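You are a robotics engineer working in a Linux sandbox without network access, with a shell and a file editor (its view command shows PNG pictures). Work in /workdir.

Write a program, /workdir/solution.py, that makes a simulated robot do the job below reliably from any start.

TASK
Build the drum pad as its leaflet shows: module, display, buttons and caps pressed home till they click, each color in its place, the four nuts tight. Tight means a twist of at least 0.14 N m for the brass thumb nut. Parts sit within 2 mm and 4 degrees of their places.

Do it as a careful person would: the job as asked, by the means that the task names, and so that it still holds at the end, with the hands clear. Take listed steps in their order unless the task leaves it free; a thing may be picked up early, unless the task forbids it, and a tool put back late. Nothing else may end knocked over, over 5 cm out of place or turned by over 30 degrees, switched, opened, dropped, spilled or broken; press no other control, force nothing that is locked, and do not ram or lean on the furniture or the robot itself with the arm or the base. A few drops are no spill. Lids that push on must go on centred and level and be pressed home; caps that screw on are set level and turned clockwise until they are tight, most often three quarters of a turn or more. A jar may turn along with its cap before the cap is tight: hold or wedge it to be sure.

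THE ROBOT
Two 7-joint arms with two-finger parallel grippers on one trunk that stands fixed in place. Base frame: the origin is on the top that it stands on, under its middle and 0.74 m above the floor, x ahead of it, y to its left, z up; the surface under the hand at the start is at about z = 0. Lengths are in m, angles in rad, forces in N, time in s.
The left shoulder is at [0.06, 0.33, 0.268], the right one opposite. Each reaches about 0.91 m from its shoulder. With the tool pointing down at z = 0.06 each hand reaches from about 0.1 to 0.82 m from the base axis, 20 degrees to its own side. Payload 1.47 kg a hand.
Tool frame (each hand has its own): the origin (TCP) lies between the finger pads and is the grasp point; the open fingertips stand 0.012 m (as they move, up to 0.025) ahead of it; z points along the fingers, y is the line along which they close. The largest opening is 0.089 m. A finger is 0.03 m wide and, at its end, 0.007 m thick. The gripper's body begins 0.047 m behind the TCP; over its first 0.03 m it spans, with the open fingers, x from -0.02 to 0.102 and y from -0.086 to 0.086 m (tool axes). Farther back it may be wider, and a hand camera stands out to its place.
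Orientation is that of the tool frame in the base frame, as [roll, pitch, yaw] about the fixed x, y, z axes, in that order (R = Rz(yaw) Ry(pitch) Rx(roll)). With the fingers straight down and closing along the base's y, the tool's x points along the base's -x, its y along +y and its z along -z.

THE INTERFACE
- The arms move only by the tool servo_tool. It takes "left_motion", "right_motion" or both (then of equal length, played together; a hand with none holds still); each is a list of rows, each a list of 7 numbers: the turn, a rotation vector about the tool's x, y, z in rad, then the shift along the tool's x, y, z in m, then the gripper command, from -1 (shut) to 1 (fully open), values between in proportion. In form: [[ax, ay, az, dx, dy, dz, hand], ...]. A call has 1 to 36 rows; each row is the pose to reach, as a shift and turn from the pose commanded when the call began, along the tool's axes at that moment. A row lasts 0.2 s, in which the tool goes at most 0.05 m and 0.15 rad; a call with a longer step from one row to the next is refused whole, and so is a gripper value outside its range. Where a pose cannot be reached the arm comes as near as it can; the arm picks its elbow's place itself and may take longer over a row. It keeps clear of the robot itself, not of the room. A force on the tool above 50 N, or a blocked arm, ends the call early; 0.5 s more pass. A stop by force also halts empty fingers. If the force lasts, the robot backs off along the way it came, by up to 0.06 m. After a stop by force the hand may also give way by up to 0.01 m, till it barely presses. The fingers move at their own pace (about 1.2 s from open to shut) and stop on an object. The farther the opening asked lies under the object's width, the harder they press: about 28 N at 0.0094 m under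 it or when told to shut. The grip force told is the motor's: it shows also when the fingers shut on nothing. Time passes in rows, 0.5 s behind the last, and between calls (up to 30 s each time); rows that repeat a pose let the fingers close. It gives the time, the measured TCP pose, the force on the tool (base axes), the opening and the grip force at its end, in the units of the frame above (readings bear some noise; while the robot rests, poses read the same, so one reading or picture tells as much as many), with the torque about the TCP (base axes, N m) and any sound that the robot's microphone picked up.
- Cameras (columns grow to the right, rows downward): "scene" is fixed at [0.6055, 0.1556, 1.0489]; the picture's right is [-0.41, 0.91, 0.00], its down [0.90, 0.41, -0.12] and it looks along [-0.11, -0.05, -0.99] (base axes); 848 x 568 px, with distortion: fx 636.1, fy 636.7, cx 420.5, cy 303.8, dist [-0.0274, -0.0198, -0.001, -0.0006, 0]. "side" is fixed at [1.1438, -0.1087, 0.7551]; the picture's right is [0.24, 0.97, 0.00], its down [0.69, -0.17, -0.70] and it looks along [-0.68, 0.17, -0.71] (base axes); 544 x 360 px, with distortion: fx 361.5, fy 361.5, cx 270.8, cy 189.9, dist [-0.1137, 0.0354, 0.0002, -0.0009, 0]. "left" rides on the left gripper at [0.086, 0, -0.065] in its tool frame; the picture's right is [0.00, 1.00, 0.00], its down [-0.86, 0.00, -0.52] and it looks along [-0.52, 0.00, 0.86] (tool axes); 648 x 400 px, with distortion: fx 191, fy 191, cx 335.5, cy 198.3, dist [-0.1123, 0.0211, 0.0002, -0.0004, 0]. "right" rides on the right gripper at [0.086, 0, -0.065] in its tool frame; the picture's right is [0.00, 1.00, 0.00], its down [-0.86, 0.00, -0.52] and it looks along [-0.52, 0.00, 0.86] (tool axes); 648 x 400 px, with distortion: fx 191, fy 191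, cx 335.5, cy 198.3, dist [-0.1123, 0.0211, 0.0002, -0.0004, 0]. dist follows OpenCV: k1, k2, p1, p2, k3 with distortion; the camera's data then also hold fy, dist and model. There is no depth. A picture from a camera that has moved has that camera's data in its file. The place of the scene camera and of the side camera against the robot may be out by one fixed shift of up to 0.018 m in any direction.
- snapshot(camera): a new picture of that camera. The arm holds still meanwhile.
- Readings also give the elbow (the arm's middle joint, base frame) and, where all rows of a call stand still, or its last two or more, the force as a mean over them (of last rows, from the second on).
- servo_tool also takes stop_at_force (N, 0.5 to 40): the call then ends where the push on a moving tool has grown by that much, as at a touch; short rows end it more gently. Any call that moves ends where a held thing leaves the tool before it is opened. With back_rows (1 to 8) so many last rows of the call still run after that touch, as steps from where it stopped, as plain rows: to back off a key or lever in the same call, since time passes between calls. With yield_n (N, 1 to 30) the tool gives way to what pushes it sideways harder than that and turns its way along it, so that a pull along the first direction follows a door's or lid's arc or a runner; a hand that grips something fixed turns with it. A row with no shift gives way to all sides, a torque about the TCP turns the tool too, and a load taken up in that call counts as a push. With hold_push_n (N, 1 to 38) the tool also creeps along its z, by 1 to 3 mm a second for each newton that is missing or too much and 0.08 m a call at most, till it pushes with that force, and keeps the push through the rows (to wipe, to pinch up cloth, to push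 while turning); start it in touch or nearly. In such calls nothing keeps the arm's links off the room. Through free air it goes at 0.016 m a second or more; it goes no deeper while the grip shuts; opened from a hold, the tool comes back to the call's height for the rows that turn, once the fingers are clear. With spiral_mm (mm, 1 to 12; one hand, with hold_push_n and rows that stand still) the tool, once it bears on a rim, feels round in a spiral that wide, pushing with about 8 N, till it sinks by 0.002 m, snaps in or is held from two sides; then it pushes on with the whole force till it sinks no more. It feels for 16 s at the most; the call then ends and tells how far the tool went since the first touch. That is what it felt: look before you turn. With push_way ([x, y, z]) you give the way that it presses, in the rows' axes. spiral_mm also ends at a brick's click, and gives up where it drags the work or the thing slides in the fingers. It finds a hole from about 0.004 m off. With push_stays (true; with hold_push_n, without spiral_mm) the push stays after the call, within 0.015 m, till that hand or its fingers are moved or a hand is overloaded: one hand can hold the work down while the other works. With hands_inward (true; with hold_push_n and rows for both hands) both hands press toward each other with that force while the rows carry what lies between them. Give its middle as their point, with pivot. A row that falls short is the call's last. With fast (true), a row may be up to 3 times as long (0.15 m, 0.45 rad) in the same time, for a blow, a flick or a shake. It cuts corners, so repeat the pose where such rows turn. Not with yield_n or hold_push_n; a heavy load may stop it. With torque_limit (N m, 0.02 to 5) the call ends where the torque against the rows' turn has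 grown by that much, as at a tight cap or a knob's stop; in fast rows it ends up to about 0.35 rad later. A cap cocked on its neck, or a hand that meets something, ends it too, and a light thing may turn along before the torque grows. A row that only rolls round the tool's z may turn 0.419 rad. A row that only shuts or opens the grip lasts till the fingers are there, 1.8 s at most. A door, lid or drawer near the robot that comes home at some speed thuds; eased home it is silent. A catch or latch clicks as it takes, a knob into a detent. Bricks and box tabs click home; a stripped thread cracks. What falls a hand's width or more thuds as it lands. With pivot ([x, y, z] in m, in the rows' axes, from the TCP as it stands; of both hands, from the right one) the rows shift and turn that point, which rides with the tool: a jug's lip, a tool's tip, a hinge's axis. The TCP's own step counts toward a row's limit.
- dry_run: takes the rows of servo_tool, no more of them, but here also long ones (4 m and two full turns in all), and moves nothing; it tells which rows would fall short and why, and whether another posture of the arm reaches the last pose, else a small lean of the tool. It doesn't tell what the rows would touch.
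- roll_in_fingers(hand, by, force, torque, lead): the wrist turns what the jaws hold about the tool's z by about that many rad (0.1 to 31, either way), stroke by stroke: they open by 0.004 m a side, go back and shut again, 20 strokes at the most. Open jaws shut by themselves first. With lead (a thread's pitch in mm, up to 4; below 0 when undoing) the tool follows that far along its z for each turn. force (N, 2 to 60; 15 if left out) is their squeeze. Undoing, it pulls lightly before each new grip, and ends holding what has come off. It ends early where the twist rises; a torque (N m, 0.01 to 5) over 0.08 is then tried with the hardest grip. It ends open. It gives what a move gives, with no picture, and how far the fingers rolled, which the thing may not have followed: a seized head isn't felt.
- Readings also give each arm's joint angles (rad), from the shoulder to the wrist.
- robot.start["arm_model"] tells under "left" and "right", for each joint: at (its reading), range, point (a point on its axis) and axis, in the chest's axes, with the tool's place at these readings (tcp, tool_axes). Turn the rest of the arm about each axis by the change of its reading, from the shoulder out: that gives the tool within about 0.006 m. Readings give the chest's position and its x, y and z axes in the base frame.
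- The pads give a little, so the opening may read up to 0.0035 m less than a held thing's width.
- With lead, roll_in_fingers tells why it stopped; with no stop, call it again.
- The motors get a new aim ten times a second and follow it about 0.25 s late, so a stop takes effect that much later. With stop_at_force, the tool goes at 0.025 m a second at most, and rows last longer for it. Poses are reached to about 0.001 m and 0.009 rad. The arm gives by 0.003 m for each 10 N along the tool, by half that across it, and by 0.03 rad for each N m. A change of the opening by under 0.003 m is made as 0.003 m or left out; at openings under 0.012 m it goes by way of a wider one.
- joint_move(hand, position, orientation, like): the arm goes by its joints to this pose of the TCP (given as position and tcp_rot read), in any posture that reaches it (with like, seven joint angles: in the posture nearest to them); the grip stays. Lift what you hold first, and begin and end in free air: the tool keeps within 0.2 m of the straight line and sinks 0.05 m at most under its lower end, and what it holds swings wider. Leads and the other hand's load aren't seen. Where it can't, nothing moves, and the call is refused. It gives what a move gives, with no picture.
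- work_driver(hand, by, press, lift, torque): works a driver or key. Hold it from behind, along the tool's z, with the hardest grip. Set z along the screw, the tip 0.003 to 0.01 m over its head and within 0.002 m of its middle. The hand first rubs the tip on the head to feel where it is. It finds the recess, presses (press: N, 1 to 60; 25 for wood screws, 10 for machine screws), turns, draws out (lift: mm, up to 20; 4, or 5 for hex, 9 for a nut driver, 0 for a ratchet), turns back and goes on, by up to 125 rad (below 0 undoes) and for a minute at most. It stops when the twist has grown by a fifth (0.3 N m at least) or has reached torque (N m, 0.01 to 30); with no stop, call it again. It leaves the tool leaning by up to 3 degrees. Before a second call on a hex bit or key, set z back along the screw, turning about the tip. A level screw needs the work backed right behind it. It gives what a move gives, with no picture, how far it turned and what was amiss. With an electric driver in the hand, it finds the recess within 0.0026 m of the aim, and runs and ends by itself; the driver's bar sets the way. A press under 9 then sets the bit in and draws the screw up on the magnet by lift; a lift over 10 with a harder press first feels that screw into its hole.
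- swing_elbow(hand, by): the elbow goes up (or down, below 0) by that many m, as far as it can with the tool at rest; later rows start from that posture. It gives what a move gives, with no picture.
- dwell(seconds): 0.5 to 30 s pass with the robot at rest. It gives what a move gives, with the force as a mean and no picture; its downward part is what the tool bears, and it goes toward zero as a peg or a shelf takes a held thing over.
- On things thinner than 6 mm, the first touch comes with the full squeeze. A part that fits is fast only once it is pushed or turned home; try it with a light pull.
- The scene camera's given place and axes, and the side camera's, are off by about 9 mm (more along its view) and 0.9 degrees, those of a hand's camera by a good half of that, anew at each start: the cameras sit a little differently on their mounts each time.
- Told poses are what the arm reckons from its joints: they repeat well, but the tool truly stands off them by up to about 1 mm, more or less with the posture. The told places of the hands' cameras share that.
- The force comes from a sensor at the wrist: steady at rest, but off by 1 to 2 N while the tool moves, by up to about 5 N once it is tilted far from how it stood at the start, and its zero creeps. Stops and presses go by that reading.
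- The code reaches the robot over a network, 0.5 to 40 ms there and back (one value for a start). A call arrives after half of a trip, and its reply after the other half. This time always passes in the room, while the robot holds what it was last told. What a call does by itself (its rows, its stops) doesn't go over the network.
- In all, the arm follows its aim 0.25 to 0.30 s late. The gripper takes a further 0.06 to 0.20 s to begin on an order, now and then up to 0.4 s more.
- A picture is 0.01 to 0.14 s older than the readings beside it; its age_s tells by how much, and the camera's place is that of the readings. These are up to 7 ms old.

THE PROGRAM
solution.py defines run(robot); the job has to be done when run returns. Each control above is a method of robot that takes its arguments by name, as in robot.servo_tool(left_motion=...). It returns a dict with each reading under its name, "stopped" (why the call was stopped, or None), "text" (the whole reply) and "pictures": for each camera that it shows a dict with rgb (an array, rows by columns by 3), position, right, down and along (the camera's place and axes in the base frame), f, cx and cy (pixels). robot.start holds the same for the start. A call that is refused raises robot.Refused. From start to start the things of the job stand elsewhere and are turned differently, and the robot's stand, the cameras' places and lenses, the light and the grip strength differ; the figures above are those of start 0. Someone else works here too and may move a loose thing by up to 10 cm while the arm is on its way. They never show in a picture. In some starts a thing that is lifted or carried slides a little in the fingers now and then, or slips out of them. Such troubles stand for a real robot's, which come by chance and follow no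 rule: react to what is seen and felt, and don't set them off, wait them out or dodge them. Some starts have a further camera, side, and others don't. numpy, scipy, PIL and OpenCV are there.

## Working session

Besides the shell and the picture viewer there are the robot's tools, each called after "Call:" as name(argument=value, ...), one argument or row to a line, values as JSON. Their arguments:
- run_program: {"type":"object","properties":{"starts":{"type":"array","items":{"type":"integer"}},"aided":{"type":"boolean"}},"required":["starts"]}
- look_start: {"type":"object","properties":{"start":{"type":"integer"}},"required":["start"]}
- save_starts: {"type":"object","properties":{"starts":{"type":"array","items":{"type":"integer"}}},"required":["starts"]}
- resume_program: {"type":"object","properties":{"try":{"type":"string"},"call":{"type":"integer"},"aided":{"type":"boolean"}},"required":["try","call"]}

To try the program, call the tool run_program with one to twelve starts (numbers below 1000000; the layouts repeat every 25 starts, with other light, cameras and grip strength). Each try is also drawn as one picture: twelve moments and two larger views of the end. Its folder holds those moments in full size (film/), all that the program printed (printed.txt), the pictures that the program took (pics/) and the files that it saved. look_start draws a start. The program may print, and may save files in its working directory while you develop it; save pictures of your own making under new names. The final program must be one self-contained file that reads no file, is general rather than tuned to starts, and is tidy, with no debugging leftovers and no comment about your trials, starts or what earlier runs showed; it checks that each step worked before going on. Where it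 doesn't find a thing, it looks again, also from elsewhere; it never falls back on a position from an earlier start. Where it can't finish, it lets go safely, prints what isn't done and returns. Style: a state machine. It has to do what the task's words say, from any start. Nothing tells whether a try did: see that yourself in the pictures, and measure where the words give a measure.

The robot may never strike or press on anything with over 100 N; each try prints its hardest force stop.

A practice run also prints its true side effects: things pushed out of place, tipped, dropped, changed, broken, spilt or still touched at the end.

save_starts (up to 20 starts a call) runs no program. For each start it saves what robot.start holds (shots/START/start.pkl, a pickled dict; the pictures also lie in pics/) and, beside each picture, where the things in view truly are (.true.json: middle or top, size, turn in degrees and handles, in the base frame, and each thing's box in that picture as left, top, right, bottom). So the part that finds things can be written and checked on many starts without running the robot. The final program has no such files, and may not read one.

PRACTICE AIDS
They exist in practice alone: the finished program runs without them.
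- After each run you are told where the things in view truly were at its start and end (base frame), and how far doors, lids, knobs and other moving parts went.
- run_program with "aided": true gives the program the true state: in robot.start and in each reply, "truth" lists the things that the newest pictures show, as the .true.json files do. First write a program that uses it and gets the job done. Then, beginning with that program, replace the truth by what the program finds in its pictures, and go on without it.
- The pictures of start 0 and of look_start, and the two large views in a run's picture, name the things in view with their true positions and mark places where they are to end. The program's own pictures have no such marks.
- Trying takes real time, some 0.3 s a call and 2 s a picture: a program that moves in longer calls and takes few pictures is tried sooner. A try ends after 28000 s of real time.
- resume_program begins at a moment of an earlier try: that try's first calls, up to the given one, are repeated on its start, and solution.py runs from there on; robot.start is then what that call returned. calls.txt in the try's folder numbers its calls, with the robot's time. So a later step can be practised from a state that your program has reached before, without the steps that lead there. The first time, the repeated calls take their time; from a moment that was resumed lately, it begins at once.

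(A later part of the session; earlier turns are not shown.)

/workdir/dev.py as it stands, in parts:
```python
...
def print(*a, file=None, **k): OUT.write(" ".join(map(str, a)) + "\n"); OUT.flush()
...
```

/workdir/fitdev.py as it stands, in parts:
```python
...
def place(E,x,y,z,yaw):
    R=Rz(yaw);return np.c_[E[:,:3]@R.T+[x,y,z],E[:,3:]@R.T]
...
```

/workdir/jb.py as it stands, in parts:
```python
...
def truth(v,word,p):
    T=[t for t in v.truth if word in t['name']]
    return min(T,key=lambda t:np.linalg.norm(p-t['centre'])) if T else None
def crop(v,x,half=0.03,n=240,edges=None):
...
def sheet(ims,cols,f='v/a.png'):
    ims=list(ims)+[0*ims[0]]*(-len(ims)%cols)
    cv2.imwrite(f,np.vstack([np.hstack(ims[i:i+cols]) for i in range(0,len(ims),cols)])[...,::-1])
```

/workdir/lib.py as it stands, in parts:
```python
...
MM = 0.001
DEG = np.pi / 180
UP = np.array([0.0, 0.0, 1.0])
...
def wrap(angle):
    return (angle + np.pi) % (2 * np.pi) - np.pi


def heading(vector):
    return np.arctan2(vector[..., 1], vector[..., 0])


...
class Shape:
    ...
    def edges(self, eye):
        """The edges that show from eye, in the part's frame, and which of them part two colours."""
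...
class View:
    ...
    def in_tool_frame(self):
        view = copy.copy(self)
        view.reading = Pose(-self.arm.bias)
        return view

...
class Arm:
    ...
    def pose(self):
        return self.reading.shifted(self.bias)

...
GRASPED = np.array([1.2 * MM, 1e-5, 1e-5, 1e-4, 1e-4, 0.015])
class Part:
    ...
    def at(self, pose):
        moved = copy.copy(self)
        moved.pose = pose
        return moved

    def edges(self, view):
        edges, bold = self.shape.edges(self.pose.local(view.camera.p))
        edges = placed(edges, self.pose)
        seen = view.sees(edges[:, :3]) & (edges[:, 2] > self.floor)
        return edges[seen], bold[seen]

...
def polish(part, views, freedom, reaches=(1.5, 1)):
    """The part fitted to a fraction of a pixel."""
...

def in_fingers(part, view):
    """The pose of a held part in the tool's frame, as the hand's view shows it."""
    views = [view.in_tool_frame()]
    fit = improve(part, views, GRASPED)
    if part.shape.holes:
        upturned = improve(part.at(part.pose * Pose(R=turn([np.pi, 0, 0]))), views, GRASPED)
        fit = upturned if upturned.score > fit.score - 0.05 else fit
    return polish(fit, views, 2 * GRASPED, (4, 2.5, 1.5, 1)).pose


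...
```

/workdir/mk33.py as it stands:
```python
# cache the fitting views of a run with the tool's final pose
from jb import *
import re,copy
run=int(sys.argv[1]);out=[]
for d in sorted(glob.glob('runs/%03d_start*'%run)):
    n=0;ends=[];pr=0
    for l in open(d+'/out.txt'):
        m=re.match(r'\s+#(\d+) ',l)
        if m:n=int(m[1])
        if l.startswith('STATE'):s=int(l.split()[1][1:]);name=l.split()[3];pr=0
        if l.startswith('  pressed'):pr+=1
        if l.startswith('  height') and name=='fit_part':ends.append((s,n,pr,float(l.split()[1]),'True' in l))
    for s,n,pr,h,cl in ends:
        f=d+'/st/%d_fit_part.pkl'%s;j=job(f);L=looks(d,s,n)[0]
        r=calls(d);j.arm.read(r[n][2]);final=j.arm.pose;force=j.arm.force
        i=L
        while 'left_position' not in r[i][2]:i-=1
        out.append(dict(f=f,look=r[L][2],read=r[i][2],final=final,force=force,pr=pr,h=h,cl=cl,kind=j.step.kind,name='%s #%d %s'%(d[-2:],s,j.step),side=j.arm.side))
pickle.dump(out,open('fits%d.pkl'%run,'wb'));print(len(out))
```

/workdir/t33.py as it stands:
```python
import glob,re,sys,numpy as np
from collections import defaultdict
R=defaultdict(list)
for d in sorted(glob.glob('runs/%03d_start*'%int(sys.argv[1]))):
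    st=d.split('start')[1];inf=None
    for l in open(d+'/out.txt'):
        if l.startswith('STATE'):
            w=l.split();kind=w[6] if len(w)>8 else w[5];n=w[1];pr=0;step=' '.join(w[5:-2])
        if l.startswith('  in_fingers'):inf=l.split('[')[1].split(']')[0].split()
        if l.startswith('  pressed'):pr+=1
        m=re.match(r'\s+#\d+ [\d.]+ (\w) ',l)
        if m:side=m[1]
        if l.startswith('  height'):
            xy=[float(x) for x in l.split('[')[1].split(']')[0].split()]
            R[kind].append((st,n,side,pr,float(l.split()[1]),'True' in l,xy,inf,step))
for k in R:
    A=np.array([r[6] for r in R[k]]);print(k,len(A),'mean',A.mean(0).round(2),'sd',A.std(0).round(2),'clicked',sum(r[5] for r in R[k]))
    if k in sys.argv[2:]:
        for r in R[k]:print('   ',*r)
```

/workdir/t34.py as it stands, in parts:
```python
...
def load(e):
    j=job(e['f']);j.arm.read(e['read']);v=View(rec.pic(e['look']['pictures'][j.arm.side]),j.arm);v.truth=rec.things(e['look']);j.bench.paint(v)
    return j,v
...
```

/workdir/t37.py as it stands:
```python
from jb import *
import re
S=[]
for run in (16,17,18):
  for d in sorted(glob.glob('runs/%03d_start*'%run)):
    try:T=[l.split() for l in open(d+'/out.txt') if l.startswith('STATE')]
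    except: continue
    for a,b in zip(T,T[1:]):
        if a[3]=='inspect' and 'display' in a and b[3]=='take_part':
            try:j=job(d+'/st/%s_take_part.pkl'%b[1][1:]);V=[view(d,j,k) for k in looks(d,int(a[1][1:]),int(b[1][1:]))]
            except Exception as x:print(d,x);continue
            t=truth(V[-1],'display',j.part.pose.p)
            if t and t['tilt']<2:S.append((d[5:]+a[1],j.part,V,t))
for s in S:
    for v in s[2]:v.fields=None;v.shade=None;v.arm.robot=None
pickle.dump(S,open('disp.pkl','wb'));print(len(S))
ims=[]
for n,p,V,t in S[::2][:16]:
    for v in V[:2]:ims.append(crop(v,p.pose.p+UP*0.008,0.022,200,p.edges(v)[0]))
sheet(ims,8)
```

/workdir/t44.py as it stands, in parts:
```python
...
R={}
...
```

Call:
run_program(
  starts=[60,61,62,63,64,65,66,67,68,69],
  aided=true,
)

```text
start 60: the program ran to its end; ended at 1613 s after 1121 calls; force stops 0; side effects: none; picture: runs/019_start60/film.png
truly, at the start (base frame, m): encoder board middle [0.448, 0.275, 0.045], turned 90.0 degrees; face plate middle [0.465, -0.31, 0.025], turned 90.0 degrees; controller module middle [0.682, -0.142, 0.014], turned -158.0 degrees; round display middle [0.481, -0.153, 0.019], turned 131.0 degrees; brass thumb nut middle [0.666, -0.185, 0.016], turned -76.0 degrees; brass thumb nut middle [0.592, -0.225, 0.016], turned -169.0 degrees; brass thumb nut middle [0.603, -0.005, 0.016], turned 141.0 degrees; brass thumb nut middle [0.614, 0.093, 0.016], turned 175.0 degrees; arcade button middle [0.576, 0.207, 0.022], turned 37.0 degrees; arcade button middle [0.645, 0.305, 0.028], turned 90.0 degrees; arcade button middle [0.58, 0.365, 0.028], turned 90.0 degrees; arcade button middle [0.555, 0.137, 0.023], turned 31.0 degrees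; arcade button middle [0.645, 0.365, 0.028], turned 90.0 degrees; arcade button middle [0.58, 0.305, 0.028], turned 90.0 degrees; arcade button middle [0.641, 0.159, 0.023], turned -104.0 degrees; arcade button middle [0.657, 0.063, 0.023], turned -128.0 degrees
truly, at the end (base frame, m): encoder board middle [0.488, -0.011, 0.045], turned 90.0 degrees; face plate middle [0.488, -0.011, 0.051], turned 90.0 degrees; controller module middle [0.469, -0.065, 0.033], turned 89.0 degrees; round display middle [0.436, -0.011, 0.041], turned 91.0 degrees; brass thumb nut middle [0.417, -0.112, 0.059], turned -63.0 degrees; brass thumb nut middle [0.415, 0.088, 0.059], turned -150.0 degrees; brass thumb nut middle [0.559, 0.089, 0.059], turned 134.0 degrees; brass thumb nut middle [0.561, -0.111, 0.059], turned 138.0 degrees; arcade button middle [0.497, -0.083, 0.045], turned 33.0 degrees; arcade button middle [0.497, -0.035, 0.045], turned 107.0 degrees; arcade button middle [0.496, 0.013, 0.045], turned 45.0 degrees; arcade button middle [0.538, 0.061, 0.045], turned -113.0 degrees; arcade button middle [0.539, -0.035, 0.045], turned 45.0 degrees; arcade button middle [0.539, -0.083, 0.045], turned 60.0 degrees; arcade button middle [0.538, 0.013, 0.045], turned -41.0 degrees; arcade button middle [0.496, 0.061, 0.045], turned 92.0 degrees

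start 61: the program ran to its end; ended at 1403 s after 972 calls; force stops 0; side effects: none; picture: runs/019_start61/film.png
truly, at the start (base frame, m): encoder board middle [0.448, 0.175, 0.045], turned 90.0 degrees; face plate middle [0.465, -0.41, 0.025], turned 90.0 degrees; controller module middle [0.624, -0.378, 0.016], turned -73.0 degrees; round display middle [0.655, -0.086, 0.019], turned 23.0 degrees; brass thumb nut middle [0.62, -0.01, 0.016], turned 5.0 degrees; brass thumb nut middle [0.598, -0.099, 0.016], turned -72.0 degrees; brass thumb nut middle [0.528, 0.029, 0.016], turned 14.0 degrees; brass thumb nut middle [0.67, 0.027, 0.016], turned 68.0 degrees; arcade button middle [0.569, 0.154, 0.022], turned 176.0 degrees; arcade button middle [0.645, 0.205, 0.028], turned 90.0 degrees; arcade button middle [0.58, 0.265, 0.028], turned 90.0 degrees; arcade button middle [0.622, 0.059, 0.022], turned 10.0 degrees; arcade button middle [0.651, 0.26, 0.023], turned 93.0 degrees; arcade button middle [0.56, 0.21, 0.023], turned 129.0 degrees; arcade button middle [0.552, 0.072, 0.023], turned 71.0 degrees; arcade button middle [0.657, 0.106, 0.023], turned -97.0 degrees
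truly, at the end (base frame, m): encoder board middle [0.486, -0.109, 0.045], turned 89.0 degrees; face plate middle [0.487, -0.109, 0.051], turned 89.0 degrees; controller module middle [0.466, -0.163, 0.033], turned 89.0 degrees; round display middle [0.434, -0.108, 0.041], turned 89.0 degrees; brass thumb nut middle [0.56, -0.011, 0.059], turned -27.0 degrees; brass thumb nut middle [0.416, -0.009, 0.059], turned -98.0 degrees; brass thumb nut middle [0.557, -0.211, 0.059], turned -33.0 degrees; brass thumb nut middle [0.413, -0.209, 0.059], turned 12.0 degrees; arcade button middle [0.538, -0.086, 0.045], turned 31.0 degrees; arcade button middle [0.495, -0.133, 0.045], turned 59.0 degrees; arcade button middle [0.496, -0.085, 0.045], turned 44.0 degrees; arcade button middle [0.496, -0.037, 0.045], turned -1.0 degrees; arcade button middle [0.536, -0.182, 0.045], turned -156.0 degrees; arcade button middle [0.537, -0.134, 0.045], turned 20.0 degrees; arcade button middle [0.494, -0.181, 0.045], turned -5.0 degrees; arcade button middle [0.538, -0.038, 0.045], turned -135.0 degrees

start 62: the program ran to its end; ended at 1815 s after 1206 calls; force stops 0; side effects: none; picture: runs/019_start62/film.png
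truly, at the start (base frame, m): encoder board middle [0.193, 0.087, 0.045], turned 135.0 degrees; face plate middle [0.619, -0.314, 0.025], turned 135.0 degrees; controller module middle [0.672, -0.052, 0.012], turned 146.0 degrees; round display middle [0.463, 0.108, 0.019], turned 95.0 degrees; brass thumb nut middle [0.646, -0.157, 0.016], turned 157.0 degrees; brass thumb nut middle [0.615, -0.115, 0.016], turned -134.0 degrees; brass thumb nut middle [0.543, 0.07, 0.01], turned -180.0 degrees; brass thumb nut middle [0.521, -0.034, 0.016], turned 96.0 degrees; arcade button middle [0.497, 0.002, 0.022], turned -16.0 degrees; arcade button middle [0.365, 0.227, 0.023], turned 52.0 degrees; arcade button middle [0.238, 0.288, 0.023], turned 136.0 degrees; arcade button middle [0.291, 0.135, 0.023], turned -56.0 degrees; arcade button middle [0.308, 0.314, 0.017], turned 42.0 degrees; arcade button middle [0.33, 0.052, 0.023], turned 180.0 degrees; arcade button middle [0.438, 0.175, 0.018], turned 60.0 degrees; arcade button middle [0.586, -0.026, 0.023], turned -107.0 degrees
truly, at the end (base frame, m): encoder board middle [0.423, -0.087, 0.045], turned 134.0 degrees; face plate middle [0.424, -0.086, 0.051], turned 134.0 degrees; controller module middle [0.448, -0.139, 0.033], turned 134.0 degrees; round display middle [0.386, -0.123, 0.041], turned 134.0 degrees; brass thumb nut middle [0.545, -0.108, 0.059], turned 147.0 degrees; brass thumb nut middle [0.302, -0.065, 0.059], turned -133.0 degrees; brass thumb nut middle [0.441, -0.208, 0.059], turned -93.0 degrees; brass thumb nut middle [0.405, 0.036, 0.059], turned 69.0 degrees; arcade button middle [0.443, -0.034, 0.045], turned 30.0 degrees; arcade button middle [0.447, -0.098, 0.045], turned 12.0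 degrees; arcade button middle [0.413, -0.064, 0.045], turned 44.0 degrees; arcade button middle [0.41, 0.0, 0.045], turned -30.0 degrees; arcade button middle [0.477, -0.069, 0.045], turned 23.0 degrees; arcade button middle [0.51, -0.103, 0.045], turned 21.0 degrees; arcade button middle [0.48, -0.132, 0.045], turned 17.0 degrees; arcade button middle [0.38, -0.029, 0.045], turned 42.0 degrees

start 63: the program ran to its end; ended at 1238 s after 893 calls; force stops 0; side effects: none; picture: runs/019_start63/film.png
truly, at the start (base frame, m): encoder board middle [0.448, 0.075, 0.045], turned 90.0 degrees; face plate middle [0.465, -0.51, 0.025], turned 90.0 degrees; controller module middle [0.597, -0.295, 0.016], turned 89.0 degrees; round display middle [0.601, -0.095, 0.019], turned -43.0 degrees; brass thumb nut middle [0.554, -0.361, 0.016], turned -81.0 degrees; brass thumb nut middle [0.496, -0.374, 0.016], turned 96.0 degrees; brass thumb nut middle [0.606, -0.233, 0.016], turned 14.0 degrees; brass thumb nut middle [0.659, -0.345, 0.016], turned -79.0 degrees; arcade button middle [0.462, -0.063, 0.022], turned -153.0 degrees; arcade button middle [0.662, -0.19, 0.022], turned 152.0 degrees; arcade button middle [0.58, 0.165, 0.028], turned 90.0 degrees; arcade button middle [0.645, -0.015, 0.028], turned 90.0 degrees; arcade button middle [0.627, 0.18, 0.023], turned 91.0 degrees; arcade button middle [0.58, 0.105, 0.028], turned 90.0 degrees; arcade button middle [0.563, 0.019, 0.023], turned -127.0 degrees; arcade button middle [0.651, -0.074, 0.023], turned -153.0 degrees
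truly, at the end (base frame, m): encoder board middle [0.485, -0.213, 0.045], turned 90.0 degrees; face plate middle [0.485, -0.213, 0.051], turned 90.0 degrees; controller module middle [0.466, -0.267, 0.032], turned 89.0 degrees; round display middle [0.433, -0.213, 0.041], turned 90.0 degrees; brass thumb nut middle [0.557, -0.113, 0.059], turned -78.0 degrees; brass thumb nut middle [0.414, -0.313, 0.059], turned 90.0 degrees; brass thumb nut middle [0.558, -0.313, 0.059], turned -18.0 degrees; brass thumb nut middle [0.413, -0.113, 0.059], turned -65.0 degrees; arcade button middle [0.535, -0.189, 0.045], turned -94.0 degrees; arcade button middle [0.494, -0.237, 0.045], turned 106.0 degrees; arcade button middle [0.493, -0.189, 0.045], turned 60.0 degrees; arcade button middle [0.493, -0.141, 0.045], turned 75.0 degrees; arcade button middle [0.536, -0.237, 0.045], turned 19.0 degrees; arcade button middle [0.536, -0.285, 0.045], turned 45.0 degrees; arcade button middle [0.494, -0.285, 0.045], turned 99.0 degrees; arcade button middle [0.535, -0.141, 0.045], turned -59.0 degrees

start 64: the program ran to its end; ended at 1625 s after 1116 calls; force stops 0; side effects: none; picture: runs/019_start64/film.png
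truly, at the start (base frame, m): encoder board middle [0.448, 0.075, 0.045], turned 90.0 degrees; face plate middle [0.465, -0.51, 0.025], turned 90.0 degrees; controller module middle [0.628, -0.294, 0.016], turned -36.0 degrees; round display middle [0.514, -0.063, 0.019], turned -66.0 degrees; brass thumb nut middle [0.568, -0.361, 0.016], turned -166.0 degrees; brass thumb nut middle [0.69, -0.06, 0.009], turned 80.0 degrees; brass thumb nut middle [0.708, -0.436, 0.007], turned -123.0 degrees; brass thumb nut middle [0.593, -0.115, 0.016], turned -165.0 degrees; arcade button middle [0.58, 0.045, 0.028], turned 90.0 degrees; arcade button middle [0.701, 0.116, 0.013], turned 9.0 degrees; arcade button middle [0.598, 0.177, 0.023], turned -99.0 degrees; arcade button middle [0.559, 0.095, 0.023], turned -136.0 degrees; arcade button middle [0.645, 0.165, 0.028], turned 90.0 degrees; arcade button middle [0.596, -0.167, 0.023], turned -139.0 degrees; arcade button middle [0.616, -0.069, 0.023], turned 47.0 degrees; arcade button middle [0.666, 0.041, 0.023], turned -124.0 degrees
truly, at the end (base frame, m): encoder board middle [0.486, -0.211, 0.045], turned 90.0 degrees; face plate middle [0.487, -0.211, 0.051], turned 90.0 degrees; controller module middle [0.467, -0.265, 0.033], turned 89.0 degrees; round display middle [0.434, -0.211, 0.041], turned 89.0 degrees; brass thumb nut middle [0.558, -0.312, 0.059], turned -178.0 degrees; brass thumb nut middle [0.415, -0.111, 0.059], turned 58.0 degrees; brass thumb nut middle [0.559, -0.112, 0.059], turned 101.0 degrees; brass thumb nut middle [0.414, -0.311, 0.059], turned 39.0 degrees; arcade button middle [0.494, -0.283, 0.045], turned 59.0 degrees; arcade button middle [0.495, -0.235, 0.045], turned -78.0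 degrees; arcade button middle [0.495, -0.187, 0.045], turned 35.0 degrees; arcade button middle [0.537, -0.139, 0.045], turned -114.0 degrees; arcade button middle [0.537, -0.235, 0.045], turned -121.0 degrees; arcade button middle [0.536, -0.283, 0.045], turned 100.0 degrees; arcade button middle [0.537, -0.187, 0.045], turned 124.0 degrees; arcade button middle [0.495, -0.139, 0.045], turned 18.0 degrees

start 65: the program ran to its end; ended at 1345 s after 961 calls; force stops 0; side effects: none; picture: runs/019_start65/film.png
truly, at the start (base frame, m): encoder board middle [0.448, 0.275, 0.045], turned 90.0 degrees; face plate middle [0.465, -0.31, 0.025], turned 90.0 degrees; controller module middle [0.688, -0.151, 0.007], turned 90.0 degrees; round display middle [0.663, 0.111, 0.019], turned -10.0 degrees; brass thumb nut middle [0.523, -0.169, 0.016], turned 155.0 degrees; brass thumb nut middle [0.604, -0.13, 0.016], turned -20.0 degrees; brass thumb nut middle [0.699, -0.091, 0.007], turned 70.0 degrees; brass thumb nut middle [0.635, -0.081, 0.016], turned -137.0 degrees; arcade button middle [0.524, 0.143, 0.022], turned -83.0 degrees; arcade button middle [0.645, 0.305, 0.028], turned 90.0 degrees; arcade button middle [0.58, 0.365, 0.028], turned 90.0 degrees; arcade button middle [0.667, 0.062, 0.023], turned 66.0 degrees; arcade button middle [0.669, 0.354, 0.022], turned 56.0 degrees; arcade button middle [0.58, 0.305, 0.028], turned 90.0 degrees; arcade button middle [0.6, 0.158, 0.023], turned 42.0 degrees; arcade button middle [0.565, 0.257, 0.023], turned -157.0 degrees
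truly, at the end (base frame, m): encoder board middle [0.485, -0.011, 0.045], turned 90.0 degrees; face plate middle [0.486, -0.012, 0.051], turned 90.0 degrees; controller module middle [0.466, -0.065, 0.033], turned 90.0 degrees; round display middle [0.433, -0.011, 0.041], turned 90.0 degrees; brass thumb nut middle [0.559, 0.088, 0.059], turned 161.0 degrees; brass thumb nut middle [0.557, -0.112, 0.059], turned -47.0 degrees; brass thumb nut middle [0.413, -0.111, 0.059], turned -12.0 degrees; brass thumb nut middle [0.415, 0.089, 0.059], turned -132.0 degrees; arcade button middle [0.536, 0.012, 0.045], turned 78.0 degrees; arcade button middle [0.494, -0.036, 0.045], turned 60.0 degrees; arcade button middle [0.494, 0.012, 0.045], turned 45.0 degrees; arcade button middle [0.494, 0.06, 0.045], turned 40.0 degrees; arcade button middle [0.536, -0.036, 0.045], turned 57.0 degrees; arcade button middle [0.535, -0.084, 0.045], turned 59.0 degrees; arcade button middle [0.493, -0.084, 0.045], turned -90.0 degrees; arcade button middle [0.536, 0.06, 0.045], turned -123.0 degrees

start 66: the program ran to its end; ended at 1406 s after 980 calls; force stops 0; side effects: none; picture: runs/019_start66/film.png
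truly, at the start (base frame, m): encoder board middle [0.448, 0.275, 0.045], turned 90.0 degrees; face plate middle [0.465, -0.31, 0.025], turned 90.0 degrees; controller module middle [0.509, -0.158, 0.016], turned -11.0 degrees; round display middle [0.649, 0.121, 0.019], turned -5.0 degrees; brass thumb nut middle [0.632, 0.028, 0.016], turned 0.0 degrees; brass thumb nut middle [0.642, -0.309, 0.016], turned -178.0 degrees; brass thumb nut middle [0.587, -0.148, 0.016], turned 72.0 degrees; brass thumb nut middle [0.694, 0.011, 0.009], turned -81.0 degrees; arcade button middle [0.526, 0.139, 0.022], turned -49.0 degrees; arcade button middle [0.645, 0.305, 0.028], turned 90.0 degrees; arcade button middle [0.556, 0.359, 0.023], turned 104.0 degrees; arcade button middle [0.685, 0.172, 0.018], turned 0.0 degrees; arcade button middle [0.621, 0.37, 0.023], turned -157.0 degrees; arcade button middle [0.672, 0.239, 0.023], turned -75.0 degrees; arcade button middle [0.592, 0.178, 0.023], turned 63.0 degrees; arcade button middle [0.595, 0.115, 0.023], turned 169.0 degrees
truly, at the end (base frame, m): encoder board middle [0.487, -0.011, 0.045], turned 89.0 degrees; face plate middle [0.487, -0.011, 0.051], turned 89.0 degrees; controller module middle [0.466, -0.065, 0.033], turned 88.0 degrees; round display middle [0.435, -0.01, 0.041], turned 90.0 degrees; brass thumb nut middle [0.557, -0.112, 0.059], turned -52.0 degrees; brass thumb nut middle [0.416, 0.09, 0.059], turned -150.0 degrees; brass thumb nut middle [0.56, 0.088, 0.059], turned 61.0 degrees; brass thumb nut middle [0.413, -0.11, 0.059], turned 102.0 degrees; arcade button middle [0.494, -0.083, 0.045], turned 65.0 degrees; arcade button middle [0.495, -0.035, 0.045], turned 44.0 degrees; arcade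 button middle [0.496, 0.013, 0.045], turned 68.0 degrees; arcade button middle [0.496, 0.061, 0.045], turned 12.0 degrees; arcade button middle [0.536, -0.084, 0.045], turned -149.0 degrees; arcade button middle [0.537, -0.036, 0.045], turned -131.0 degrees; arcade button middle [0.538, 0.012, 0.045], turned -172.0 degrees; arcade button middle [0.538, 0.06, 0.045], turned 116.0 degrees

start 67: the program ran to its end; ended at 2000 s after 1368 calls; force stops 0; side effects: none; picture: runs/019_start67/film.png
truly, at the start (base frame, m): encoder board middle [0.448, 0.175, 0.045], turned 90.0 degrees; face plate middle [0.465, -0.41, 0.025], turned 90.0 degrees; controller module middle [0.658, -0.211, 0.016], turned 175.0 degrees; round display middle [0.584, 0.037, 0.019], turned -145.0 degrees; brass thumb nut middle [0.537, 0.038, 0.016], turned -26.0 degrees; brass thumb nut middle [0.705, -0.383, 0.007], turned 20.0 degrees; brass thumb nut middle [0.631, -0.301, 0.016], turned -39.0 degrees; brass thumb nut middle [0.567, 0.084, 0.016], turned 155.0 degrees; arcade button middle [0.557, 0.148, 0.023], turned -17.0 degrees; arcade button middle [0.643, 0.015, 0.022], turned 59.0 degrees; arcade button middle [0.565, 0.264, 0.023], turned -34.0 degrees; arcade button middle [0.698, -0.157, 0.013], turned -29.0 degrees; arcade button middle [0.651, 0.221, 0.023], turned -97.0 degrees; arcade button middle [0.626, -0.042, 0.023], turned 43.0 degrees; arcade button middle [0.469, 0.048, 0.023], turned -85.0 degrees; arcade button middle [0.669, 0.08, 0.021], turned -96.0 degrees
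truly, at the end (base frame, m): encoder board middle [0.486, -0.109, 0.045], turned 90.0 degrees; face plate middle [0.487, -0.109, 0.051], turned 90.0 degrees; controller module middle [0.467, -0.163, 0.033], turned 90.0 degrees; round display middle [0.434, -0.109, 0.041], turned 91.0 degrees; brass thumb nut middle [0.559, -0.209, 0.059], turned -77.0 degrees; brass thumb nut middle [0.558, -0.009, 0.059], turned -103.0 degrees; brass thumb nut middle [0.414, -0.009, 0.06], turned -6.0 degrees; brass thumb nut middle [0.415, -0.209, 0.059], turned 86.0 degrees; arcade button middle [0.536, -0.084, 0.045], turned -101.0 degrees; arcade button middle [0.495, -0.133, 0.045], turned -94.0 degrees; arcade button middle [0.494, -0.085, 0.045], turned 20.0 degrees; arcade button middle [0.494, -0.037, 0.045], turned -117.0 degrees; arcade button middle [0.537, -0.18, 0.045], turned -97.0 degrees; arcade button middle [0.537, -0.132, 0.045], turned 53.0 degrees; arcade button middle [0.495, -0.181, 0.045], turned -123.0 degrees; arcade button middle [0.536, -0.036, 0.045], turned 67.0 degrees

start 68: the program ran to its end; ended at 1706 s after 1294 calls; force stops 0; side effects: none; picture: runs/019_start68/film.png
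truly, at the start (base frame, m): encoder board middle [0.448, 0.175, 0.045], turned 90.0 degrees; face plate middle [0.465, -0.41, 0.025], turned 90.0 degrees; controller module middle [0.633, -0.352, 0.016], turned 125.0 degrees; round display middle [0.646, 0.028, 0.019], turned 79.0 degrees; brass thumb nut middle [0.7, -0.093, 0.007], turned -69.0 degrees; brass thumb nut middle [0.63, -0.186, 0.016], turned -172.0 degrees; brass thumb nut middle [0.655, -0.035, 0.016], turned 75.0 degrees; brass thumb nut middle [0.597, -0.078, 0.016], turned 161.0 degrees; arcade button middle [0.54, 0.057, 0.022], turned 134.0 degrees; arcade button middle [0.645, 0.205, 0.028], turned 90.0 degrees; arcade button middle [0.58, 0.265, 0.028], turned 90.0 degrees; arcade button middle [0.599, 0.1, 0.022], turned 72.0 degrees; arcade button middle [0.705, 0.262, 0.014], turned 9.0 degrees; arcade button middle [0.558, 0.194, 0.023], turned -22.0 degrees; arcade button middle [0.595, 0.043, 0.023], turned -137.0 degrees; arcade button middle [0.645, 0.145, 0.028], turned 90.0 degrees
truly, at the end (base frame, m): encoder board middle [0.486, -0.111, 0.045], turned 89.0 degrees; face plate middle [0.486, -0.11, 0.051], turned 89.0 degrees; controller module middle [0.466, -0.165, 0.033], turned 89.0 degrees; round display middle [0.434, -0.11, 0.041], turned 88.0 degrees; brass thumb nut middle [0.412, -0.21, 0.059], turned -32.0 degrees; brass thumb nut middle [0.415, -0.01, 0.059], turned -160.0 degrees; brass thumb nut middle [0.556, -0.212, 0.059], turned 26.0 degrees; brass thumb nut middle [0.559, -0.012, 0.059], turned 115.0 degrees; arcade button middle [0.537, -0.087, 0.045], turned 36.0 degrees; arcade button middle [0.494, -0.135, 0.045], turned 48.0 degrees; arcade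 button middle [0.495, -0.087, 0.045], turned 44.0 degrees; arcade button middle [0.537, -0.039, 0.045], turned -112.0 degrees; arcade button middle [0.535, -0.183, 0.045], turned 69.0 degrees; arcade button middle [0.536, -0.135, 0.045], turned -102.0 degrees; arcade button middle [0.493, -0.183, 0.045], turned 37.0 degrees; arcade button middle [0.495, -0.039, 0.045], turned 59.0 degrees

start 69: the program ran to its end; ended at 1283 s after 922 calls; force stops 0; side effects: none; picture: runs/019_start69/film.png
truly, at the start (base frame, m): encoder board middle [0.448, 0.275, 0.045], turned 90.0 degrees; face plate middle [0.465, -0.31, 0.025], turned 90.0 degrees; controller module middle [0.635, -0.015, 0.016], turned -98.0 degrees; round display middle [0.6, 0.103, 0.019], turned -54.0 degrees; brass thumb nut middle [0.607, 0.17, 0.016], turned -132.0 degrees; brass thumb nut middle [0.594, -0.004, 0.016], turned 59.0 degrees; brass thumb nut middle [0.497, 0.14, 0.016], turned 87.0 degrees; brass thumb nut middle [0.645, 0.062, 0.016], turned 90.0 degrees; arcade button middle [0.58, 0.245, 0.028], turned 90.0 degrees; arcade button middle [0.645, 0.305, 0.028], turned 90.0 degrees; arcade button middle [0.58, 0.365, 0.028], turned 90.0 degrees; arcade button middle [0.699, 0.173, 0.013], turned -1.0 degrees; arcade button middle [0.645, 0.365, 0.028], turned 90.0 degrees; arcade button middle [0.565, 0.3, 0.022], turned 62.0 degrees; arcade button middle [0.551, 0.178, 0.023], turned -43.0 degrees; arcade button middle [0.644, 0.232, 0.023], turned 145.0 degrees
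truly, at the end (base frame, m): encoder board middle [0.486, -0.01, 0.045], turned 89.0 degrees; face plate middle [0.487, -0.01, 0.051], turned 90.0 degrees; controller module middle [0.467, -0.063, 0.032], turned 89.0 degrees; round display middle [0.434, -0.009, 0.041], turned 89.0 degrees; brass thumb nut middle [0.414, -0.11, 0.059], turned -177.0 degrees; brass thumb nut middle [0.415, 0.09, 0.06], turned 82.0 degrees; brass thumb nut middle [0.559, 0.09, 0.059], turned 61.0 degrees; brass thumb nut middle [0.558, -0.11, 0.059], turned 48.0 degrees; arcade button middle [0.494, -0.082, 0.045], turned 59.0 degrees; arcade button middle [0.495, -0.034, 0.045], turned 59.0 degrees; arcade button middle [0.495, 0.014, 0.045], turned 44.0 degrees; arcade button middle [0.495, 0.062, 0.045], turned -14.0 degrees; arcade button middle [0.536, -0.082, 0.045], turned 45.0 degrees; arcade button middle [0.537, -0.034, 0.045], turned 29.0 degrees; arcade button middle [0.537, 0.014, 0.045], turned 140.0 degrees; arcade button middle [0.537, 0.062, 0.045], turned -129.0 degrees
```

```bash
cd /workdir
./sm 19 | cut -c1-150; python3 t33.py 19
```

```text
== runs/019_start60 All done. | END 1612.7 real 3749 rss 367 0 0
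#219 hops 7 slate display(0,52)
#351 fit_part brass nut(100,72): it doesn't sit in the fingers as it should
#395 hops 3 brass nut(100,72)
  #600 {'stopped': 'stopped in row 9: the held thing left the tool; the commanded pose is now the measured o'}
#600 fit_part red button(-72,-8): it left the fingers
#603 search red button(-72,-8)
#633 inspect red button(-72,-8): there is no way to take it
#641 inspect red button(-72,-8): there is no way to take it
#650 inspect red button(-72,-8): there is no way to take it
#657 inspect red button(-72,-8): there is no way to take it
#664 inspect red button(-72,-8): there is no way to take it
#675 inspect red button(-72,-8): there is no way to take it
#728 take_part yellow button(-24,-8): the fingers didn't close on it as they should
#740 search yellow button(-24,-8)
== runs/019_start61 All done. | END 1402.7 real 3369 rss 367 0 0
#159 hops 3 brass nut(-100,-72)
#596 hops 3 blue button(72,-8)
== runs/019_start62 All done. | END 1815.1 real 3980 rss 378 0 0
  #56 {'left hand out of reach': 'row 1 (row 1: the arm is stretched; short by 0.003 m and 0.0 rad)'}
#81 take_part blue module(-54,19): the fingers didn't close on it as they should
#198 hops 5 slate display(0,52)
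#716 hops 3 blue button(72,-8)
#846 hops 4 white button(-24,-50)
#964 hops 4 blue button(72,-50)
== runs/019_start63 All done. | END 1237.8 real 3121 rss 378 0 0
#183 hops 3 brass nut(-100,-72)
#389 hops 3 brass nut(-100,72)
#632 hops 4 white button(-72,-50)
#706 hops 4 white button(-24,-50)
== runs/019_start64 All done. | END 1625.2 real 3791 rss 368 0 0
#188 hops 7 slate display(0,52)
  #238 {'stopped': 'stopped in row 5: the held thing left the tool; the commanded pose is now the measured '}
#238 fit_part brass nut(-100,-72): it left the fingers
#241 search brass nut(-100,-72)
#303 hops 3 brass nut(-100,-72)
  #793 {'stopped': 'stopped in row 12: the held thing left the tool; the commanded pose is now the measured '}
#793 set_down white button(-72,-50): it left the fingers
#796 search white button(-72,-50)
#1013 hops 4 blue button(72,-50)
== runs/019_start65 All done. | END 1345.0 real 3229 rss 367 0 0
#544 hops 4 yellow button(-24,-8)
#635 hops 2 blue button(72,-8)
#689 hops 3 white button(-72,-50)
== runs/019_start66 All done. | END 1406.3 real 3361 rss 377 0 0
#177 hops 4 brass nut(-100,-72)
#561 hops 4 yellow button(-24,-8)
== runs/019_start67 All done. | END 1999.8 real 4253 rss 365 0 0
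#120 hops 5 blue module(-54,19)
#240 hops 7 slate display(0,52)
  #287 {'stopped': 'stopped in row 6: the held thing left the tool; the commanded pose is now the measured '}
#287 fit_part brass nut(-100,-72): it left the fingers
#290 search brass nut(-100,-72)
  #326 {'stopped': 'stopped in row 5: the held thing left the tool; the commanded pose is now the measured '}
#326 fit_part brass nut(-100,-72): it left the fingers
#329 search brass nut(-100,-72)
#367 take_part brass nut(-100,-72): the fingers didn't close on it as they should
#475 hops 3 brass nut(100,72)
#624 search brass nut(-100,72)
  #905 {'stopped': 'stopped in row 6: the held thing left the tool; the commanded pose is now the measured o'}
#905 fit_part blue button(72,-8): it left the fingers
#908 search blue button(72,-8)
#1051 search red button(24,-50)
#1125 hops 2 red button(24,-50)
  #1216 {'stopped': 'stopped in row 11: the arm was blocked (upper arm on something outside); the commanded ', 'the right upper arm le': '
#1216 inspect yellow cap(-38,52): the right arm was stopped on its way
#1299 take_part green cap(38,52): the fingers met something on their way down
#1331 fit_part blue cap(72,52): it doesn't sit in the fingers as it should
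== runs/019_start68 All done. | END 1706.4 real 4134 rss 372 0 0
#173 hops 7 slate display(0,52)
#301 hops 11 slate display(0,52)
#301 fit_part slate display(0,52): it doesn't go in
  #498 {'stopped': 'stopped in row 7: the held thing left the tool; the commanded pose is now the measured o'}
#498 fit_part brass nut(100,-72): it left the fingers
#501 search brass nut(100,-72)
#599 hops 4 brass nut(100,-72)
#645 search brass nut(-100,72)
  #935 {'stopped': 'stopped in row 5: the held thing left the tool; the commanded pose is now the measured o'}
#935 fit_part white button(-72,-50): it left the fingers
#938 search white button(-72,-50)
#1044 hops 3 white button(-72,-50)
#1291 hops 3 blue cap(72,52)
== runs/019_start69 All done. | END 1282.5 real 3143 rss 371 0 0
  #105 {'stopped': 'stopped in row 4: the held thing left the tool; the commanded pose is now the measured '}
#105 fit_panel plate: it left the fingers
#108 search plate
#523 hops 3 green button(24,-8)
#630 hops 4 white button(-72,-50)
  #745 {'stopped': 'stopped in row 7: the held thing left the tool; the commanded pose is now the measured o'}
#745 fit_part blue button(72,-50): it left the fingers
#748 search blue button(72,-50)
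board 10 mean [0.29 0.  ] sd [0.38 0.32] clicked 0
module 10 mean [ 0.14 -0.06] sd [0.35 0.35] clicked 9
display 15 mean [ 0.51 -0.17] sd [1.22 0.65] clicked 9
plate 10 mean [ 0.26 -0.14] sd [0.29 0.31] clicked 0
nut 40 mean [-0.38  0.08] sd [0.67 0.57] clicked 0
button 80 mean [-0.34 -0.  ] sd [0.46 0.33] clicked 80
cap 40 mean [0.13 0.  ] sd [0.77 0.5 ] clicked 33
```

```bash
cd /workdir
for s in 60 61 62 63 64 65 66 67 68 69; do echo "== $s"; ./lg 19 $s | awk '/display/{p=1} /plate/{p=0} p' | grep  'in_fing\|held\|height\|pressed' | sed 's/pressed calls [0-9]* over floor//; s/False//; s/\[ *-\?0\. -\?0\. /[/' | tr '\n' ' ' | sed 's/  */ /g; s/in_fingers/\n  inf/g' | cut -c1-260; echo; done
```

```text
== 60
 
  inf [-0.1 -5.2] held [-0.96 0. 25.41] [-5.29] ERR [ 0.42 -0.34 0.81] tilt 0.1/0 yaw -3.19 9.2 8.8 9.3 9.2 9.7 9.8 9.7 height 11.8 clicked xy [ 0.69 -1.56] 
  inf [-0.2 -2.2] held [-1.13 0. 25.41] [ 0.01 -0.01 -7.28] ERR [ 0.66 -0.52 0.4 ] tilt 0.3/1 yaw -1.99 2.8 height 0.8 clicked xy [-0.91 0.25] 3.8 True 

== 61
 
  inf [0.1 0.4] held [ 0.34 -0. 23.91] [0.47] ERR [-0.06 -0.56 -0.3 ] tilt 0.1/0 yaw 0.52 1.7 True height -0.3 clicked True xy [0.26 0.35] 

== 62
 
  inf [-0.3 0.4] held [ 1.2 0.01 24.81] [0.6] ERR [-0.62 -0.4 -0.2 ] tilt 0.2/0 yaw 0.36 8.4 8.9 8.2 8.8 1.3 True height -0.7 clicked True xy [-0.85 0.41] 

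== 63
 
  inf [0.2 0.7] held [ 0.89 0.01 25.51] [0.55] ERR [ 0.25 1.61 -0.2 ] tilt 0.1/0 yaw -0.47 1.7 True height -0.3 clicked True xy [-0.14 0.32] 

== 64
 
  inf [0.5 3.3] held [ 0.86 0.01 25.05] [3.24] ERR [-0.66 0.49 -0.1 ] tilt 0.0/0 yaw 5.57 9.0 9.5 9.1 9.0 9.4 9.2 9.2 height 11.1 clicked xy [ 1.49 -0.39] 
  inf [-0.1 5. ] held [ 0.71 0.01 25.05] [8.28] ERR [-0.04 0.24 -0.7 ] tilt 0.3/1 yaw 1.08 1.3 True height -0.7 clicked True xy [-0.05 -0.98] 

== 65
 
  inf [-0.3 -1.3] held [-0.32 -0. 24.62] [-1.29] ERR [-1.33 -0.12 -0.31] tilt 0.4/1 yaw 0.17 1.2 True height -0.8 clicked True xy [-0.11 -0.45] 

== 66
 
  inf [-0.1 -0.8] held [-0.05 -0. 24.74] [-0.76] ERR [-0.86 2.17 0.8 ] tilt 0.3/0 yaw -0.33 8.4 True height 6.4 clicked True xy [0. 0.58] 

== 67
 
  inf [-0.3 -4.4] held [-0.95 -0. 25.54] [-4.51] ERR [-1.1 -0.33 0.1 ] tilt 0.1/0 yaw -4.86 9.0 8.7 8.5 9.5 8.7 8.9 8.6 height 10.9 clicked xy [ 1.2 -1.17] 
  inf [-0.1 -3.6] held [-1.03 -0. 25.54] [-7.91] ERR [-0.6 -0.82 -0.71] tilt 0.3/0 yaw -1.12 1.4 True height -0.6 clicked True xy [-0.04 -0.07] 

== 68
 
  inf [-0.9 0.3] held [-1.18 0. 25.02] [0.17] ERR [-1.52 0.29 -0.9 ] tilt 0.0/0 yaw -13.25 9.1 9.0 9.0 9.2 9.0 8.9 8.9 height 10.8 clicked xy [2.91 0.73] 
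  inf [-0.1 -3.6] held [-1.28 0. 25.03] [-3.44] ERR [-1.76 -0.55 -0.91] tilt 0.1/1 yaw -9.36 8.9 8.7 8.8 8.7 8.7 8.5 8.7 8.9 8.6 8.6 8.6 height 10.5 clicked xy [3.42 0.22] 
  inf [ 0.3 -2.5] held [ 0.02 -0.01 25.01] [-2.34] ERR [-1.01 -0.08 0.51] tilt 0.2/0 yaw 0.58 1.3 True height -0.7 clicked True xy [ 0.32 -0.26] 

== 69
 
  inf [-0.4 -0.7] held [-0.26 -0.01 25.21] [-0.53] ERR [-0.24 0.15 0.49] tilt 0.4/0 yaw 0.36 1.7 True height -0.3 clicked True xy [-0.49 -0.52] 
```

```bash
cd /workdir && for s in 60 64 67 68 62; do echo "== $s"; ./lg 19 $s | awk '/display/{p=1} /plate/{p=0} p' | grep  'part sc' | cut -c1-140; done; sed -i 's/for run in (16,17,18)/for run in (18,19)/' t37.py; sed -i 's/for n,p,V,t in S\[::2\]\[:16\]:/for n,p,V,t in [s for s in S if s[0][:3]=="019" and abs(wrap(s[1].pose.yaw-s[3]["yaw"]*DEG))>0.03][:16]:/' t37.py; export OMP_NUM_THREADS=1; python3 t37.py
```

```text
== 60
 part sc 0.56 lead 0.08 tilt 0 l stage c4.8 pick(l0 r0) put(l0 R0.70) ERR [ 0.64 -0.27 0. ] tilt 0.0/0 yaw 0.76
 part sc 0.50 lead 0.07 tilt 0 l stage c4.3 pick(l0 r0) put(l0 R0.70) ERR [ 0.97 0.1 -0.01] tilt 0.0/0 yaw -0.90
 part sc 0.51 lead 0.06 tilt 0 l stage c4.3 pick(l0 r0) put(l0 R0.70) ERR [ 1.09 -0.23 -0.01] tilt 0.0/0 yaw 0.16
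 part sc 0.60 lead 0.10 tilt 0 l FIT c6.4 pick(l0 r0) put(l0 R0.51) ERR [1.09 0.03 0. ] tilt 0.0/0 yaw -0.28
== 64
 part sc 0.55 lead 0.06 tilt 0 r stage c4.5 pick(l0 r0) put(l0 R0.54) ERR [-0.04 0.26 0. ] tilt 0.0/0 yaw 0.30
 part sc 0.58 lead 0.06 tilt 0 l FIT c3.7 pick(l0 r0) put(l0 R0.66) ERR [-0.17 1.15 -0. ] tilt 0.0/0 yaw 0.57
== 67
 part sc 0.55 lead 0.05 tilt 0 r stage c5.0 pick(l0 r0) put(l0 R0.59) ERR [ 0.31 -1.1 0. ] tilt 0.0/0 yaw 0.53
 part sc 0.65 lead 0.08 tilt 0 l FIT c3.8 pick(l0 r0) put(l0 R0.58) ERR [-0.59 -0.81 -0. ] tilt 0.0/0 yaw -2.14
== 68
 part sc 0.47 lead 0.07 tilt 0 l FIT c3.2 pick(l0 r0) put(l0 R0.58) ERR [-0.7 -0.01 -0. ] tilt 0.0/0 yaw -0.27
 part sc 0.52 lead 0.06 tilt 0 l FIT c3.3 pick(l0 r0) put(l0 R0.58) ERR [-0.81 0.43 -0. ] tilt 0.0/0 yaw -1.51
== 62
 part sc 0.58 lead 0.07 tilt 0 l FIT c3.6 pick(l0 r0) put(l0 R0.56) ERR [ 0.08 0.62 -0.01] tilt 0.0/0 yaw 0.60
35
```

```bash
cd /workdir && python3 mk33.py 19 && cat > t47.py <<'E'
from t34 import *
ims=[]
for e in D+pickle.load(open('fits19.pkl','rb')):
    if e['kind']!='display':continue
    j,v=load(e)
    if j.tries:continue
    p=j.part.at(j.held);V=[v.in_tool_frame()];t=truth(v,'display',j.arm.pose.p)
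    def E(q):return round(wrap((j.arm.pose*q.pose).yaw-t['yaw']*DEG)/DEG,1)
    c=p.at(in_fingers(p,v));f=polish(c,V,np.r_[2*GRASPED[:5],0.2],(6,4,2.5,1.5,1))
    print(e['name'][:8],'grasp %4d'%round(heading(j.held.R[0])/DEG),'w %.1f'%(j.arm.opening/MM),'prior',E(p),'now',E(c),'free',E(f),e['pr'])
    if abs(E(p))>4:ims.append(crop(V[0],p.pose.p-UP*0.008,0.024,260,f.edges(V[0])[0]))
sheet(ims,6)
E
python3 t47.py
```

```text
185
50 #85 t grasp   90 w 30.0 prior -0.9 now -0.2 free -0.1 7
50 #175  grasp   90 w 30.0 prior 1.1 now 0.3 free -0.1 7
50 #267  grasp   90 w 30.0 prior 1.8 now 0.7 free 0.2 7
50 #356  grasp   90 w 30.0 prior 1.1 now 0.2 free -0.2 7
50 #440  grasp   90 w 30.0 prior 0.6 now 0.5 free 0.8 7
50 #538  grasp   90 w 30.0 prior 0.7 now 0.6 free 0.5 7
50 #633  grasp   90 w 30.0 prior 1.2 now 0.8 free 0.7 7
51 #90 t grasp  -90 w 30.0 prior 0.1 now -0.6 free 0.2 5
52 #122  grasp  -90 w 30.0 prior -3.1 now -0.4 free 0.2 1
53 #87 t grasp   90 w 29.9 prior -0.0 now -0.1 free 1.0 1
54 #90 t grasp   90 w 29.9 prior -1.7 now 0.4 free 0.4 7
55 #86 t grasp   90 w 30.0 prior -2.3 now -2.5 free 1.8 7
55 #322  grasp  -90 w 30.0 prior -1.9 now -0.7 free -0.4 1
56 #102  grasp  -90 w 30.0 prior -1.3 now -1.7 free -1.6 1
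57 #90 t grasp  -90 w 30.0 prior -1.8 now -1.4 free -1.5 1
58 #88 t grasp  -90 w 30.1 prior 1.0 now -0.8 free -0.6 1
59 #86 t grasp   90 w 30.0 prior -1.9 now -0.3 free 0.8 3
60 #145  grasp   90 w 29.6 prior -8.4 now -3.2 free 0.1 7
61 #82 t grasp  -90 w 30.0 prior 0.9 now 0.5 free 0.4 1
62 #142  grasp  -90 w 29.9 prior 0.8 now 0.4 free 0.7 5
63 #107  grasp  -90 w 30.0 prior 0.2 now -0.5 free -0.1 1
64 #106  grasp  -90 w 29.7 prior 8.9 now 5.6 free -0.4 7
65 #107  grasp  -90 w 29.9 prior -1.1 now 0.2 free 0.3 1
66 #88 t grasp  -90 w 30.0 prior -1.1 now -0.3 free -0.2 1
67 #157  grasp  -90 w 29.6 prior -9.3 now -4.9 free -0.9 7
68 #88 t grasp  -90 w 29.6 prior -13.0 now -13.3 free -0.2 7
68 #315  grasp  -90 w 30.1 prior -1.9 now 0.6 free -0.5 1
69 #81 t grasp   90 w 30.1 prior -0.3 now 0.4 free 0.1 1
```

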